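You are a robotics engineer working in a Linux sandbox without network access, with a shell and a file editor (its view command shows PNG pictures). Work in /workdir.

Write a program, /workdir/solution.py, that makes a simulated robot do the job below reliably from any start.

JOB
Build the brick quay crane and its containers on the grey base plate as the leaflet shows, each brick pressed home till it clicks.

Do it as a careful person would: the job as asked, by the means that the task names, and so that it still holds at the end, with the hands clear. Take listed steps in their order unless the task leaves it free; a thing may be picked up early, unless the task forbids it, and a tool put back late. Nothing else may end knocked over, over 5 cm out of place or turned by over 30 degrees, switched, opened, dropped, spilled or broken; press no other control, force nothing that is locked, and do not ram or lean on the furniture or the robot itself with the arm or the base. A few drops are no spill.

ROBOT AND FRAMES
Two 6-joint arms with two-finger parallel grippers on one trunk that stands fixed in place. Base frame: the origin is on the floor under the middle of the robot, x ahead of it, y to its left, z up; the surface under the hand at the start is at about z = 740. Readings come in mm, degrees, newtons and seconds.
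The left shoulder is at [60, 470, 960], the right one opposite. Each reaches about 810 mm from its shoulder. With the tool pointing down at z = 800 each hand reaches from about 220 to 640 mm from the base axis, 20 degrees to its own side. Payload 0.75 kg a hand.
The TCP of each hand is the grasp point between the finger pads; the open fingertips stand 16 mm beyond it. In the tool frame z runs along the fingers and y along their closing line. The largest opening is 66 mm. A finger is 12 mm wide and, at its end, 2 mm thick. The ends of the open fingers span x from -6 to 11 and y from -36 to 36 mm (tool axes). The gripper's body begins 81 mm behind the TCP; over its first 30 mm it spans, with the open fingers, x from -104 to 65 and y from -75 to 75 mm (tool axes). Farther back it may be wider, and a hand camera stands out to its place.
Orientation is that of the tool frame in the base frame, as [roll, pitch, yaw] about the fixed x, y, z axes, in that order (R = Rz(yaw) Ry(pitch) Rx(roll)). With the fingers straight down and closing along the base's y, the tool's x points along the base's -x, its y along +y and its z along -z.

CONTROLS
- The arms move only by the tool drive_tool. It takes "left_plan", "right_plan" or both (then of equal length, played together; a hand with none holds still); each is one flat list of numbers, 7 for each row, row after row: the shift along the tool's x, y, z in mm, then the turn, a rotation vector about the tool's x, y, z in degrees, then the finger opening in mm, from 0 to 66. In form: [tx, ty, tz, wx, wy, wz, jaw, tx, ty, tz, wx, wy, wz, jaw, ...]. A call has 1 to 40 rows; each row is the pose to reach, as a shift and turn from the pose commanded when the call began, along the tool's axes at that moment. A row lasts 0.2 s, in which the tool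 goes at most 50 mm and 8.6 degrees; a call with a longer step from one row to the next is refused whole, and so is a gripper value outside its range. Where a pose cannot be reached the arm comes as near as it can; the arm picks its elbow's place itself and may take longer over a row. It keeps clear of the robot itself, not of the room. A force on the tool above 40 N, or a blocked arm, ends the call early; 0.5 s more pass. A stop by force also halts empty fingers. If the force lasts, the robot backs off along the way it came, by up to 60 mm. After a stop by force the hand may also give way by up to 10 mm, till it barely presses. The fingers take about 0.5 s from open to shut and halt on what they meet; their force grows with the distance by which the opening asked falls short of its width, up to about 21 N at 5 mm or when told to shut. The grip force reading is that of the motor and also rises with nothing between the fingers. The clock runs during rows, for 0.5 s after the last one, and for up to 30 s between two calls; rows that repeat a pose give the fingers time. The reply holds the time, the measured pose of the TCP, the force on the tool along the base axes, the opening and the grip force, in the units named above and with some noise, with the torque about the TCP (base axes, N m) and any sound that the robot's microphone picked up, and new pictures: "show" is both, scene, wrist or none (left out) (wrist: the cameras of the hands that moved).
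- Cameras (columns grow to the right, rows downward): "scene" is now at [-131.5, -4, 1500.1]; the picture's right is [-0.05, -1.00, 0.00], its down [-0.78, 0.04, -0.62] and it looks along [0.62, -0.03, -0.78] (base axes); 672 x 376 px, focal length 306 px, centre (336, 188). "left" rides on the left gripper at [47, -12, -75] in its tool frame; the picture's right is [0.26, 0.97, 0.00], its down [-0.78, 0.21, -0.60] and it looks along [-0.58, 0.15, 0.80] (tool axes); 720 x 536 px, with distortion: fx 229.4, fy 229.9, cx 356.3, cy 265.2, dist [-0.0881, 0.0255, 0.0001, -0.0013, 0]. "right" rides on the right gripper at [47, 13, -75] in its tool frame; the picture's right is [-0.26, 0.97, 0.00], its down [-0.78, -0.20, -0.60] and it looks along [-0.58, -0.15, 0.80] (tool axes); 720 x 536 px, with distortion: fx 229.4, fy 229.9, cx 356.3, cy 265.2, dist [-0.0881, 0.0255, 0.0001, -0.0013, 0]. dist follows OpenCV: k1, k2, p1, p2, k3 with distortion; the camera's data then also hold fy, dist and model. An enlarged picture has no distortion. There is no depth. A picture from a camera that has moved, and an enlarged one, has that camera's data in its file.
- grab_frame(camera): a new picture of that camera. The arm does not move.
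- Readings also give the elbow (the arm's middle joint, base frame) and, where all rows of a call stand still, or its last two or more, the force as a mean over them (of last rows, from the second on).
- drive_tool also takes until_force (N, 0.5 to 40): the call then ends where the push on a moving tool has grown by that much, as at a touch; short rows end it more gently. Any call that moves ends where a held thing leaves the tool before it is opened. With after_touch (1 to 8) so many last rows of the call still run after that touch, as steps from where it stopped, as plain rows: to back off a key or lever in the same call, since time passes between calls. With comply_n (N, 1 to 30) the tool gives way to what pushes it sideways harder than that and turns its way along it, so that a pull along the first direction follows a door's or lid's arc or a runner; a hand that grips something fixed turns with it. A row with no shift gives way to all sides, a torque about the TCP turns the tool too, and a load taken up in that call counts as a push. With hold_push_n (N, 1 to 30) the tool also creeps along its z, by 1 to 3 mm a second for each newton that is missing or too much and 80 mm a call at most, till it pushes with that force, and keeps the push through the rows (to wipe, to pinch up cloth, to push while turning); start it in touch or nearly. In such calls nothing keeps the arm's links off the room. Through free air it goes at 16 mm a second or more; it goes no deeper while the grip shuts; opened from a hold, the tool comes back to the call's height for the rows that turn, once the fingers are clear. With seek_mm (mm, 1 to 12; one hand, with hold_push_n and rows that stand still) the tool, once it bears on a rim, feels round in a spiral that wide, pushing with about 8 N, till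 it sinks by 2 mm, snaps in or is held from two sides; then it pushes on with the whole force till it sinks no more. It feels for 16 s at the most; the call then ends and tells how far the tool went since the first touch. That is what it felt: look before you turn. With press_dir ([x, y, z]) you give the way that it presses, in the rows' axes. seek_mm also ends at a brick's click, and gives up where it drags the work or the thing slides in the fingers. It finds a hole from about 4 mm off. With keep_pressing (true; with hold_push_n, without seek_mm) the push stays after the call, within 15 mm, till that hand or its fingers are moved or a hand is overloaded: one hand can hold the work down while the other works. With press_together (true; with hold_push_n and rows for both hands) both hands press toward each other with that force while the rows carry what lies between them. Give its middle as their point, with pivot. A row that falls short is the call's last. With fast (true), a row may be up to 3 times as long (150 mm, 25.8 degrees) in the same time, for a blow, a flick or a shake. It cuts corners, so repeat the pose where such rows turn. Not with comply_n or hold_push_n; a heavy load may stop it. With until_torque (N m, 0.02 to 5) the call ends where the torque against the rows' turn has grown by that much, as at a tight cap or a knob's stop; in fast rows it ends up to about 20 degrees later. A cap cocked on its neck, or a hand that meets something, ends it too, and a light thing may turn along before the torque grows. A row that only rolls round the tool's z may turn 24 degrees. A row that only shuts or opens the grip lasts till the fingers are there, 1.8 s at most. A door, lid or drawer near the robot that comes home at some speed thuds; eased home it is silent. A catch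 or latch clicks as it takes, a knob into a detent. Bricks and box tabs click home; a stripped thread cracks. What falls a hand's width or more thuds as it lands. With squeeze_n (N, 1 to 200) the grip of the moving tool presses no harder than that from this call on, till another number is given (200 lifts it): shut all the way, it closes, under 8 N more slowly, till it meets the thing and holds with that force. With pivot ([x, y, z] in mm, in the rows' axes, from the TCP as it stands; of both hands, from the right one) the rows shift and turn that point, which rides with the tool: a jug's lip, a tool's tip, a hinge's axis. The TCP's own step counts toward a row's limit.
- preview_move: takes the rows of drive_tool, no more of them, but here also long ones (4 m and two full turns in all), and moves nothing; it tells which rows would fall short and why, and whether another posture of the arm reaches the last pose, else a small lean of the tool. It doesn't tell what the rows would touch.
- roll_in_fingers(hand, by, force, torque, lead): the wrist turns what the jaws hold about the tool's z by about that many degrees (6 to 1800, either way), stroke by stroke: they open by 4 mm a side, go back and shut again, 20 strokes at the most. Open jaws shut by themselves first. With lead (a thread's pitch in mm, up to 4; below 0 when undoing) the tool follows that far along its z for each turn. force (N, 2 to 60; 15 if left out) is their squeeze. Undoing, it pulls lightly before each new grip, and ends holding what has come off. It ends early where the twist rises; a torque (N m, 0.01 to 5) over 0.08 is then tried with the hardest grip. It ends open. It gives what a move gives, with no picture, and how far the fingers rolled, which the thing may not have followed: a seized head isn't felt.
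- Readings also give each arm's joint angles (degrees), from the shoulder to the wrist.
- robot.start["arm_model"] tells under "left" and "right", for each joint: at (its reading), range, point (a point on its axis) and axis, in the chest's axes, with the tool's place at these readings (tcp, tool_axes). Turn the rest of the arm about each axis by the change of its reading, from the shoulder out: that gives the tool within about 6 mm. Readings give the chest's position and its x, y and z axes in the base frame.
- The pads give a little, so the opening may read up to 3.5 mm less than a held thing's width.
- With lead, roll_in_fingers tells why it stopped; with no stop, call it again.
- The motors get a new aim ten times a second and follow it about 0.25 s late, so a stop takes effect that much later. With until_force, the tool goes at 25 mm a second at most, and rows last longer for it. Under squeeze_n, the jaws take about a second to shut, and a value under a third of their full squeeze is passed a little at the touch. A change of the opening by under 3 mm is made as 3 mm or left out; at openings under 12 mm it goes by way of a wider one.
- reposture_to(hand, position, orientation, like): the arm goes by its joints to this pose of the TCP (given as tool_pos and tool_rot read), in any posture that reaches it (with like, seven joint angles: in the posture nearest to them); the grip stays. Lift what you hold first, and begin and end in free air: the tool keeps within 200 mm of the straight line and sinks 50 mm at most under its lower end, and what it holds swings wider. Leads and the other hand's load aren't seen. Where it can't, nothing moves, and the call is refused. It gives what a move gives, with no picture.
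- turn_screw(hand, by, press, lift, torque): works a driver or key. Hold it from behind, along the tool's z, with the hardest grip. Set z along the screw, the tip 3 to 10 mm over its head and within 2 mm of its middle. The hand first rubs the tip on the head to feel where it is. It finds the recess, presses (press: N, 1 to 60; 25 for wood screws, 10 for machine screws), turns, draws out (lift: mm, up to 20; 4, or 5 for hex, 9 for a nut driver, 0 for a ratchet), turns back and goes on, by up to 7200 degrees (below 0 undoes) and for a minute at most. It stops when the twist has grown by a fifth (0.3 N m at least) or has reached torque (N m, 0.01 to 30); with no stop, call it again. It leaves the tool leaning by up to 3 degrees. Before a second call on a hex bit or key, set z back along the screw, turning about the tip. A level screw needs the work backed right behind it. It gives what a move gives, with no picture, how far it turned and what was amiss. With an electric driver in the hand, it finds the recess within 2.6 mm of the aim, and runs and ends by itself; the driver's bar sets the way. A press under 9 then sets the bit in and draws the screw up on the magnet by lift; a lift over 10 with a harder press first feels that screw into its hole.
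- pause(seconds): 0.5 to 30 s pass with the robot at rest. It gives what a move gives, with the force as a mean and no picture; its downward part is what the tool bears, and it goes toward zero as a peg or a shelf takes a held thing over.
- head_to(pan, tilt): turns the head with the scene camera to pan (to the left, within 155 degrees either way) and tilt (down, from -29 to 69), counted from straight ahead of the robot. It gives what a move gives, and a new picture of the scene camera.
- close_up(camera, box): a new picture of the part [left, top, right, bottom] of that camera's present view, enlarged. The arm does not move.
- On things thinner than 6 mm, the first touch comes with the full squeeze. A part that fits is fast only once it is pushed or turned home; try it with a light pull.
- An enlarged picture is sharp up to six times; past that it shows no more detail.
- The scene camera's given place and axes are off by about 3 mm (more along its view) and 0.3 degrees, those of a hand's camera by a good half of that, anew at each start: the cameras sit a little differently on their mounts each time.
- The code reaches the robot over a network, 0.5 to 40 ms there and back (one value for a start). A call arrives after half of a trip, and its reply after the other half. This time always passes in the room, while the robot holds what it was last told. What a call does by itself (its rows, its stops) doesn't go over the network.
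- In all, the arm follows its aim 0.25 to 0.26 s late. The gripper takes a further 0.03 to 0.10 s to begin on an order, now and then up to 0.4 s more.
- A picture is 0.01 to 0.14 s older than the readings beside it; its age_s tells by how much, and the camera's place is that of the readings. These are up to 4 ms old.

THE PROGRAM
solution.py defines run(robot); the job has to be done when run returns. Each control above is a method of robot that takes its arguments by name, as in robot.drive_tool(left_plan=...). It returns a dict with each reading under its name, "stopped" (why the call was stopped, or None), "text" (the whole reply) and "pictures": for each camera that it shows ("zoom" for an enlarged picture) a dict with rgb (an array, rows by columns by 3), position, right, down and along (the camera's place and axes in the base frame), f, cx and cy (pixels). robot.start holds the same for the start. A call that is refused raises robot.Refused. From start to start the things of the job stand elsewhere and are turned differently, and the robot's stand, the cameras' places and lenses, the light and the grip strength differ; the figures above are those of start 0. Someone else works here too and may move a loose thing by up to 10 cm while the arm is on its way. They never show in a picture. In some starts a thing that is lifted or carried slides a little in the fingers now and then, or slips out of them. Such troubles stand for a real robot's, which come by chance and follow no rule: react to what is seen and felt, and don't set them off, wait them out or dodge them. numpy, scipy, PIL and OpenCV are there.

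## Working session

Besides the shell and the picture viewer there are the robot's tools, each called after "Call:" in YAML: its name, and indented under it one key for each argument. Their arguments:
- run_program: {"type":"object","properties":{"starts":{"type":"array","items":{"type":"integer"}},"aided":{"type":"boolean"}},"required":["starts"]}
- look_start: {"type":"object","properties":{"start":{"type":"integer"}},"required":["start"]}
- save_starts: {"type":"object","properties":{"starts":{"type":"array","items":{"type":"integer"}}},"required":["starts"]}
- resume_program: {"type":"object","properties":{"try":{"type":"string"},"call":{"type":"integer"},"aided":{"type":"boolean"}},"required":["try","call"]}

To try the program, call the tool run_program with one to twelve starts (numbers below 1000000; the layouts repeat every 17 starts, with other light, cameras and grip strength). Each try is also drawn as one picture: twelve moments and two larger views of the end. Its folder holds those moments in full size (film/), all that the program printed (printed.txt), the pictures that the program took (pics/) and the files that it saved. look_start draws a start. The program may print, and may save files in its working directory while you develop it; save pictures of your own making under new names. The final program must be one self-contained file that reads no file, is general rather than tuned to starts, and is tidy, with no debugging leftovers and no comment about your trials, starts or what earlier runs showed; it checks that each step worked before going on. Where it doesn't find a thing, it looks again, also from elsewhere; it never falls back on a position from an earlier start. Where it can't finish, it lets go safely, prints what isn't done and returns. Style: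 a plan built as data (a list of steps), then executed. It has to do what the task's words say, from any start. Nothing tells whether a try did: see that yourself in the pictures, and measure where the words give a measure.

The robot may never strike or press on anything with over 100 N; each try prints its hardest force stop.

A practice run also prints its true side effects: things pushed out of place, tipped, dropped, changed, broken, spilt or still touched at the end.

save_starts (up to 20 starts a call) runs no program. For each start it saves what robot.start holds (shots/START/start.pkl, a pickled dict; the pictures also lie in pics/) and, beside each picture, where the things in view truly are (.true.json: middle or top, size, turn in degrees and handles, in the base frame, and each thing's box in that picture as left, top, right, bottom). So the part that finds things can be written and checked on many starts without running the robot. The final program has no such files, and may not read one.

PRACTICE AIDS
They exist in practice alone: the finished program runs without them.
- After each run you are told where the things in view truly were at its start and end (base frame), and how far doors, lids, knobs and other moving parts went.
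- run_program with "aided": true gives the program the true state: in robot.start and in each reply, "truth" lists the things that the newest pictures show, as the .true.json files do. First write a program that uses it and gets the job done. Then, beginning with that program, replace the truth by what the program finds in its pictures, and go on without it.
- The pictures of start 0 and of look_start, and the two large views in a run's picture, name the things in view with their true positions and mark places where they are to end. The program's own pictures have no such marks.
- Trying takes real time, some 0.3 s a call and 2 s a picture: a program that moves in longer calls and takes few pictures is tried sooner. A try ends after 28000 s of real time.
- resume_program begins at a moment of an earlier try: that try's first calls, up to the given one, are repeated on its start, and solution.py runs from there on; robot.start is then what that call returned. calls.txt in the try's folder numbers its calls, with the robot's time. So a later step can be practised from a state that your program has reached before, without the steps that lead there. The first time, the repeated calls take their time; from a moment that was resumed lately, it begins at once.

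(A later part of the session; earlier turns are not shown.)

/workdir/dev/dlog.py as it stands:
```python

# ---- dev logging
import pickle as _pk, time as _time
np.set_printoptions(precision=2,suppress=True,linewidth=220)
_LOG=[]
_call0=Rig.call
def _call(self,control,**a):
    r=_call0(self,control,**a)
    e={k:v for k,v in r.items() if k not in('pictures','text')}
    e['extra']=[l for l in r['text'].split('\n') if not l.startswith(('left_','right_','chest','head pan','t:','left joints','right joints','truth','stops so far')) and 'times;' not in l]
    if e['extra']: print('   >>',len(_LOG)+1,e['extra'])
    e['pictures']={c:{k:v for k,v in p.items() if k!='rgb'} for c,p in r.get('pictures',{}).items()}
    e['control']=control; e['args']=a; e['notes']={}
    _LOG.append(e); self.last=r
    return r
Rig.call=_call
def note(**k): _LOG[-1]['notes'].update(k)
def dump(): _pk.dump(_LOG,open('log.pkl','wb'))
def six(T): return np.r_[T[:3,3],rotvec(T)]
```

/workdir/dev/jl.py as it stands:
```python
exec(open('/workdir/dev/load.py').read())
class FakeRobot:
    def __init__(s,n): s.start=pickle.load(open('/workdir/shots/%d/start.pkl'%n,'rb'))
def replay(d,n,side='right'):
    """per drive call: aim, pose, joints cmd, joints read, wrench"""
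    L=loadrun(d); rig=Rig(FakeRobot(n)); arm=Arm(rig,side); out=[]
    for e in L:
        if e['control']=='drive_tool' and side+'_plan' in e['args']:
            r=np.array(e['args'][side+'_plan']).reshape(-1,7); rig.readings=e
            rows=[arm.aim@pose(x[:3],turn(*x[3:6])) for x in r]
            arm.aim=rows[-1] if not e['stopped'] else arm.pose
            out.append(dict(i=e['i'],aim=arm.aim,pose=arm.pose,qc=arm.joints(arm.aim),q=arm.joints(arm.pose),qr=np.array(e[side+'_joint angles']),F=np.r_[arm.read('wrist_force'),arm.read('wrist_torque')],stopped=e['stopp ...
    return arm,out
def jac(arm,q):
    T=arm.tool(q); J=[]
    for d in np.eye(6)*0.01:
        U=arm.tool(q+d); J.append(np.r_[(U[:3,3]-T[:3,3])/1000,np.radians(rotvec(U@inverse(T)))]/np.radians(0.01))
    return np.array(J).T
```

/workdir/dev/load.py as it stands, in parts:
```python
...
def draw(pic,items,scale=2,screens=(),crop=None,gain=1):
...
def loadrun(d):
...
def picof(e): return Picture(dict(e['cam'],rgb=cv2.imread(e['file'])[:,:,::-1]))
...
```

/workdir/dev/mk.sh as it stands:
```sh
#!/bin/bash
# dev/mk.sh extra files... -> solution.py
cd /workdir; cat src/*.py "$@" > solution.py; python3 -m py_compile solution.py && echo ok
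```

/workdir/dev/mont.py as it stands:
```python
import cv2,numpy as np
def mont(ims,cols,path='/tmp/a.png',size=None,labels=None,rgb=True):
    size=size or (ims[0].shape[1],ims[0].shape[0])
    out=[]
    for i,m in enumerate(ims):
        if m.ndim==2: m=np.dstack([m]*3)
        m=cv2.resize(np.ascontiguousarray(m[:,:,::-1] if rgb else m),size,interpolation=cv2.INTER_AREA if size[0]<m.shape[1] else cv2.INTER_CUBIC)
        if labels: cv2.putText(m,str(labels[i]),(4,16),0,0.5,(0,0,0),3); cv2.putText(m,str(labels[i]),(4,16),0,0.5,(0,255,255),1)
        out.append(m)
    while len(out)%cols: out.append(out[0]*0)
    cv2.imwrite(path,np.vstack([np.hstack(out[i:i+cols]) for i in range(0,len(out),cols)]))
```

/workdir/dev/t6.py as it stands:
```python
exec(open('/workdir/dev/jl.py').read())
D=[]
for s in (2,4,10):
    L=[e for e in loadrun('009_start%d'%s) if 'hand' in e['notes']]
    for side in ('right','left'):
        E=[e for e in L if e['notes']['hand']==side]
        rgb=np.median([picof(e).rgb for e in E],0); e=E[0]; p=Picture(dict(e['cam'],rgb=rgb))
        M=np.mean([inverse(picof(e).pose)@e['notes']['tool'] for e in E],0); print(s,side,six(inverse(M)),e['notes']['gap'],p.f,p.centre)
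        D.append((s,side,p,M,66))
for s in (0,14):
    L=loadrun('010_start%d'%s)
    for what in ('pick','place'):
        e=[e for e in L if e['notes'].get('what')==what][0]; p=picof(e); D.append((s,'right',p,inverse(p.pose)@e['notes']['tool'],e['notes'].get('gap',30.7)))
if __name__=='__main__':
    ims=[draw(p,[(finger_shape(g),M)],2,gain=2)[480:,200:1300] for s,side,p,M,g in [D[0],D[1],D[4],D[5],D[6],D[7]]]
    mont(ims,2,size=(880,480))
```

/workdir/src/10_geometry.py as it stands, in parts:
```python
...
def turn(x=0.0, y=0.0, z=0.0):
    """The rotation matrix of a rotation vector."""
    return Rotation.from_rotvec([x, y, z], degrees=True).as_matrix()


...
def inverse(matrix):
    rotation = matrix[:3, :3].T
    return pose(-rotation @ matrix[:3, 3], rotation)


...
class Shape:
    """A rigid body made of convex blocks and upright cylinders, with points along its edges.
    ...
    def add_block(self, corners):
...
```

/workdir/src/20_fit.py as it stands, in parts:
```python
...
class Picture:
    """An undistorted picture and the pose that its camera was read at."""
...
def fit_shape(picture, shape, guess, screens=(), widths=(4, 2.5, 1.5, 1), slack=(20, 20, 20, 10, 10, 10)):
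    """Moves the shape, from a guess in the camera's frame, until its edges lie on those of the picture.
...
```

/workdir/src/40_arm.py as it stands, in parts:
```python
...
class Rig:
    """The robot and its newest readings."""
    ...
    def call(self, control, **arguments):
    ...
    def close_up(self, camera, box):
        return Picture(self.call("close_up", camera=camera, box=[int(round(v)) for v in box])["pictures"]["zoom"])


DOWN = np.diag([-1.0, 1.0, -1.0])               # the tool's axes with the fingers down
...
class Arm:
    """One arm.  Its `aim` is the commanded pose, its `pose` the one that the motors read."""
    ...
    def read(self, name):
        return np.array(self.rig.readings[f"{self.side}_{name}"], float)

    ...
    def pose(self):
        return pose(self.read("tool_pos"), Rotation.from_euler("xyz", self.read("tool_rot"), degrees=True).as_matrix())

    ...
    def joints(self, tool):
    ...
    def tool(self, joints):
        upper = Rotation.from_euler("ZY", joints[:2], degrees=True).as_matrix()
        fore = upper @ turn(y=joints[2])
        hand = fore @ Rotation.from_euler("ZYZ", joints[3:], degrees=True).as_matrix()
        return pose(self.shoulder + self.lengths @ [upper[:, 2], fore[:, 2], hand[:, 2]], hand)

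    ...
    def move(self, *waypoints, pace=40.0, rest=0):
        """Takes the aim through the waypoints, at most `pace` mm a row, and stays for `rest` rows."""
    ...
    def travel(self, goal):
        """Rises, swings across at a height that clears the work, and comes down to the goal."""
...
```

View /tmp/a.png

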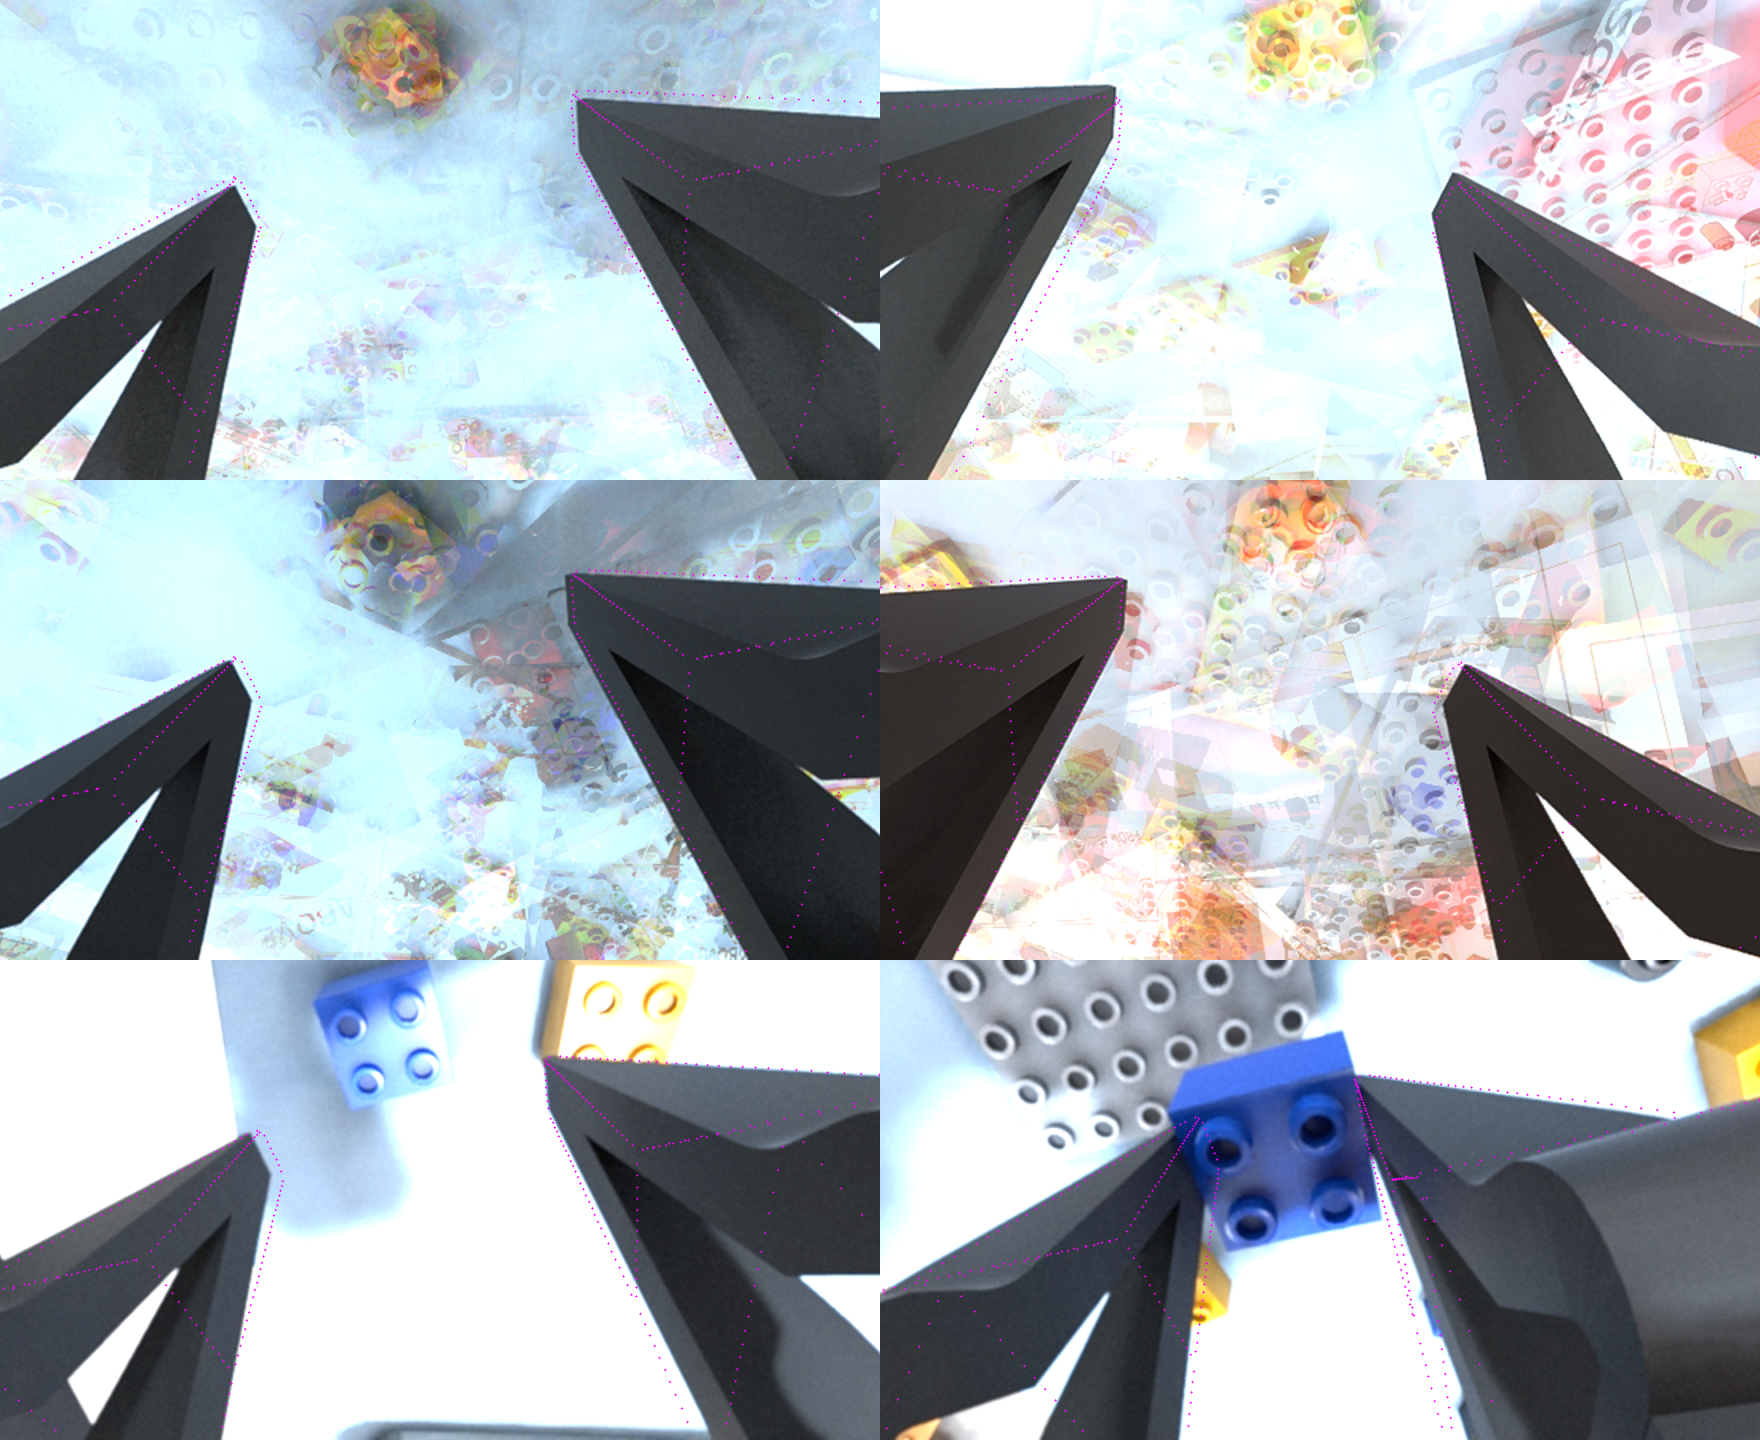

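```bash
cd /workdir && cat > dev/t7.py <<'EOF'
__name__='x'
exec(open('/workdir/dev/t6.py').read())
from scipy.optimize import minimize
D=[d for d in D if d[4]>50]
def tips(gap,v):
    sh=Shape()
    for side in (-1,1):
        sh.add_block([(x,side*(gap/2+y),z) for z,*xs,th in ((16,*v[:3]),(-14,*v[3:])) for x in xs for y in (0,th)])
    sh.edges=sh.edges[sh.edges[:,2]>-13]
    return sh
v=np.array([-3,8.5,1.5,-5.5,13.3,19.2])
G=[fit_shape(p,tips(g,v),M,widths=(8,5,3,1.5),slack=(2,2,2,.2,.2,.2)).pose for s,side,p,M,g in D]
def ev(v,show=False):
    F=[fit_shape(p,tips(g,v),M,widths=(7,4,2,1.2),slack=(2,2,2,.2,.2,.2)) for s,side,p,M,g in D]
    X=np.array([six(inverse(d[3])@f.pose) for d,f in zip(D,F)])
    if show:
        for d,f,x in zip(D,F,X): print(d[0],d[1],d[4],round(f.score,3),x)
    return -np.mean([f.score for f in F])+0.02*np.sum(X[:,:3].mean(0)**2)
for it in range(4):
    for j in range(6):
        st=(0.5 if j>2 else 0.25)/(1+it//2); c=[v+np.eye(6)[j]*st*k for k in (-2,-1,0,1,2)]; c=[x for x in c if x[2]>0.3]; r=[ev(x) for x in c]; v=c[np.argmin(r)]
    print(v,min(r))
ev(v,True)
ims=[]
for s,side,p,M,g in D[:2]+D[6:]:
    f=fit_shape(p,tips(g,v),M,widths=(7,4,2,1.2),slack=(2,2,2,.2,.2,.2)); ims.append(draw(p,[(tips(g,v),f.pose)],3,gain=2)[800:1400,450:1750])
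mont(ims,1,size=(1040,400))
EOF
python3 dev/t7.py | tail -12
```

```text
[-2.5  8.5  1.  -4.5 12.8 19.2] -0.494056681497412
[-2.    8.25  1.25 -4.5  12.8  19.2 ] -0.5199489053161721
[-1.88  8.25  1.25 -4.25 12.8  19.45] -0.521246497779571
[-1.88  8.25  1.5  -4.25 12.8  19.45] -0.5219847199072181
2 right 66 0.571 [-0.05 -0.01 -3.   -0.09 -0.    0.07]
2 left 66 0.56 [ 1.94 -1.16  0.81  0.11 -0.02 -0.04]
4 right 66 0.579 [ 0.3  -0.44 -1.05 -0.14  0.02  0.18]
4 left 66 0.559 [ 1.83 -1.81  0.96  0.1  -0.03 -0.01]
10 right 66 0.578 [ 0.42 -1.35 -0.97  0.02 -0.01 -0.03]
10 left 66 0.56 [ 0.87  1.13 -1.37  0.08 -0.01 -0.19]
0 right 56.0 0.496 [ 1.25 -0.25 -1.58 -0.03 -0.06  0.24]
14 right 55.9 0.558 [-0.64 -0.14 -1.75 -0.01 -0.    0.18]
```

View /tmp/a.png

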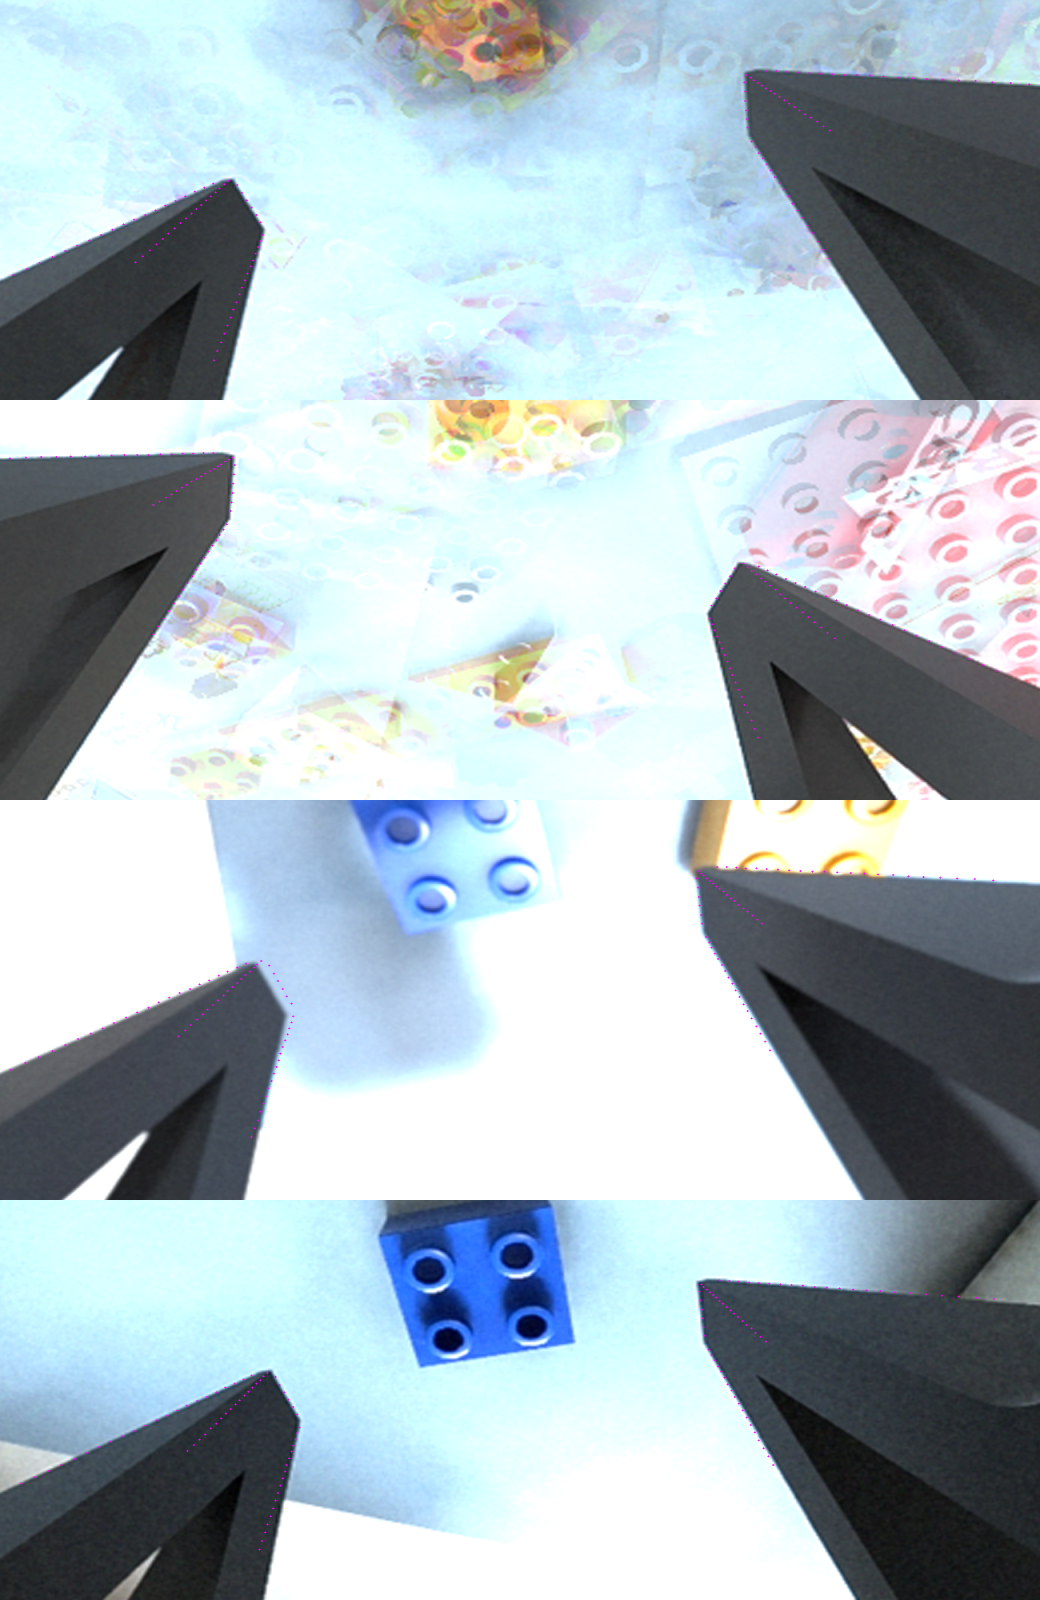

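```bash
cd /workdir
python3 -c "
exec(open('dev/load.py').read())
L=loadrun('009_start4')
P=[picof(e) for e in L if 'scan' in e['notes']]
for p,e in zip(P,[e for e in L if 'scan' in e['notes']]): print(p.f,p.centre,p.size,e['args'],p.pose[:3,2])
w=picof([e for e in L if 'wide' in e['notes']][0]); print(w.f,w.centre,w.pose[:3,2])
mont([P[i].rgb for i in (5,4,3,2,1,0)],3)
"
```

```text
1294.9 [-156.6   33.3] [672 376] {'camera': 'scene', 'box': [369, 181, 510, 260]} [ 0.64 -0.03 -0.77]
1294.9 [305.1  14.3] [672 376] {'camera': 'scene', 'box': [272, 185, 413, 264]} [ 0.64 -0.03 -0.77]
1294.9 [781.   -9.5] [672 376] {'camera': 'scene', 'box': [172, 190, 313, 269]} [ 0.64 -0.03 -0.77]
1296.7 [-66.7 288.1] [672 376] {'camera': 'scene', 'box': [350, 128, 491, 206]} [ 0.64 -0.03 -0.77]
1305.9 [326.4 274.4] [672 376] {'camera': 'scene', 'box': [268, 131, 408, 209]} [ 0.64 -0.03 -0.77]
1294.9 [728.7 257. ] [672 376] {'camera': 'scene', 'box': [183, 134, 324, 213]} [ 0.64 -0.03 -0.77]
272.1 [336. 188.] [ 0.64 -0.03 -0.77]
```

View /tmp/a.png

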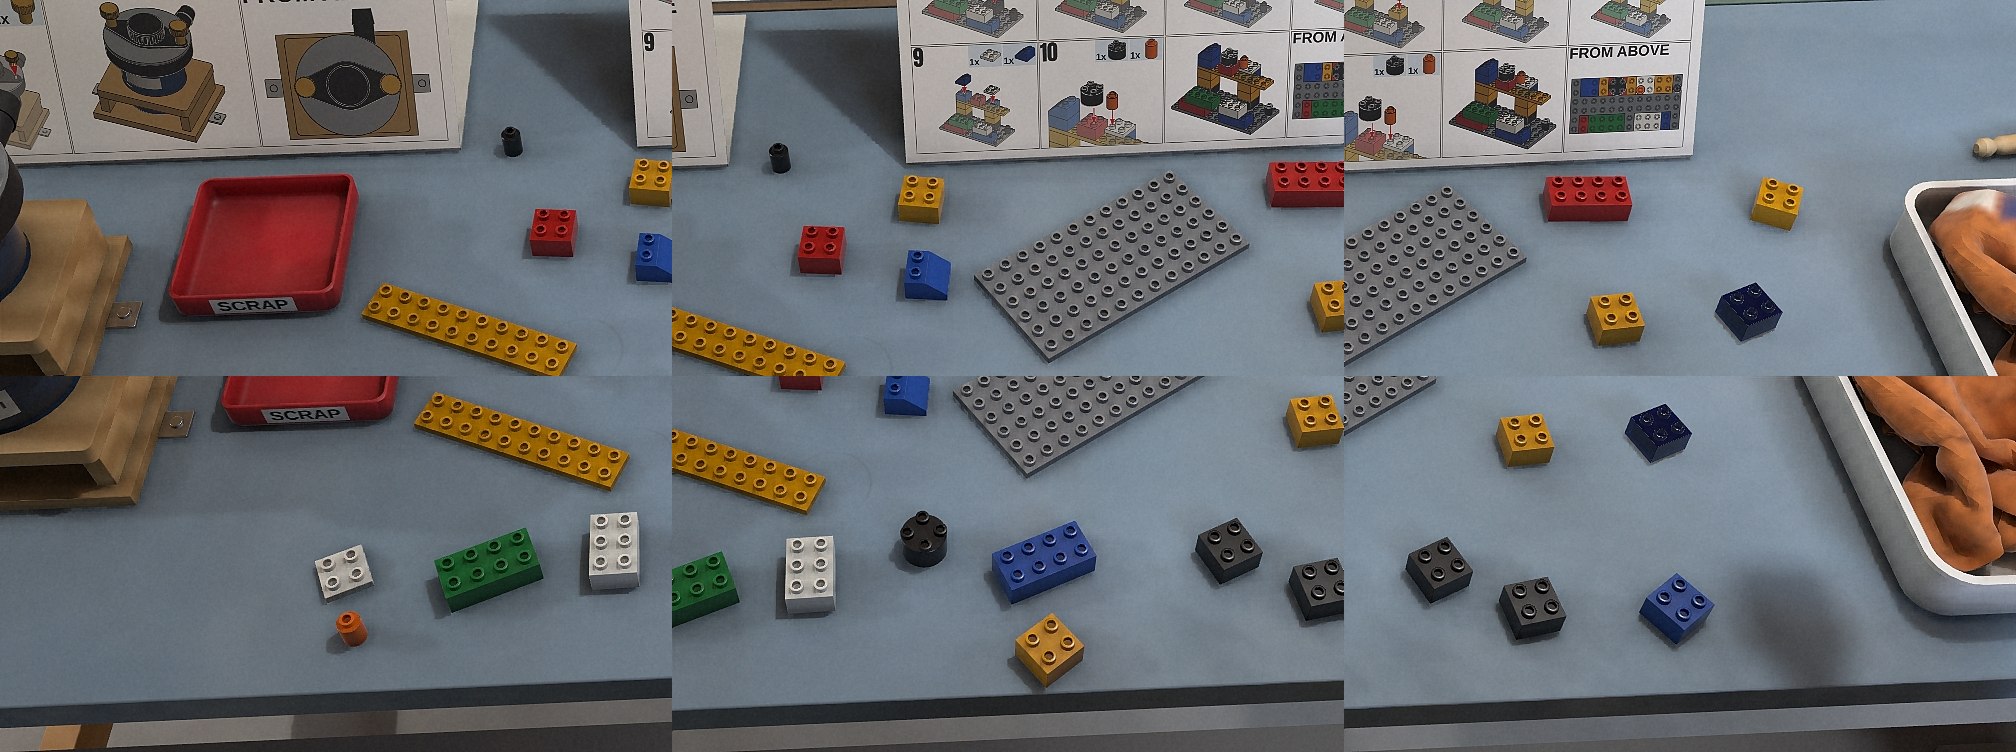

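```bash
cd /workdir && cat > dev/e7.py <<'EOF'
def run(robot):
    rig=Rig(robot); arms={s:Arm(rig,s) for s in ('left','right')}
    try:
        park={s:pose([330,sg*470,1090],DOWN) for s,sg in (('left',1),('right',-1))}
        for s in arms: arms[s].travel(park[s])
        r=rig.call('head_to',pan=-5,tilt=52); wide=Picture(r['pictures']['scene']); note(wide=1,things=r.get('truth'))
        tile=wide.size*wide.f/1300
        for i,j in product((-1,0,1),(-.5,.5)):
            c=wide.centre+0.97*tile*(i,j); rig.close_up('scene',[*(c-tile/2),*(c+tile/2)]); note(scan=1)
        arm=arms['right']
        for reach,z,az in ((330,850,30),(450,850,45),(530,850,55),(580,850,60)):
            G=pose(arm.shoulder*(1,1,0)+turn(z=az)@[reach,0,z],turn(z=90)@DOWN); arm.travel(G); q=arm.joints(G)
            for sg in ([1,1,1,1,1,1],[-1,-1,-1,-1,-1,-1],[1,1,1,1,1,1],[-1,-1,2.5,2.5,-1,-1],[1,1,0,0,-3,1],[-1,-1,-2,2,0,3]):
                arm.move(arm.tool(q+np.array(sg)*[1,2,2,2,2,2]),pace=12,rest=1); note(fr=reach)
    finally: dump()
EOF
dev/mk.sh dev/dlog.py dev/e7.py
```

```text
ok
```

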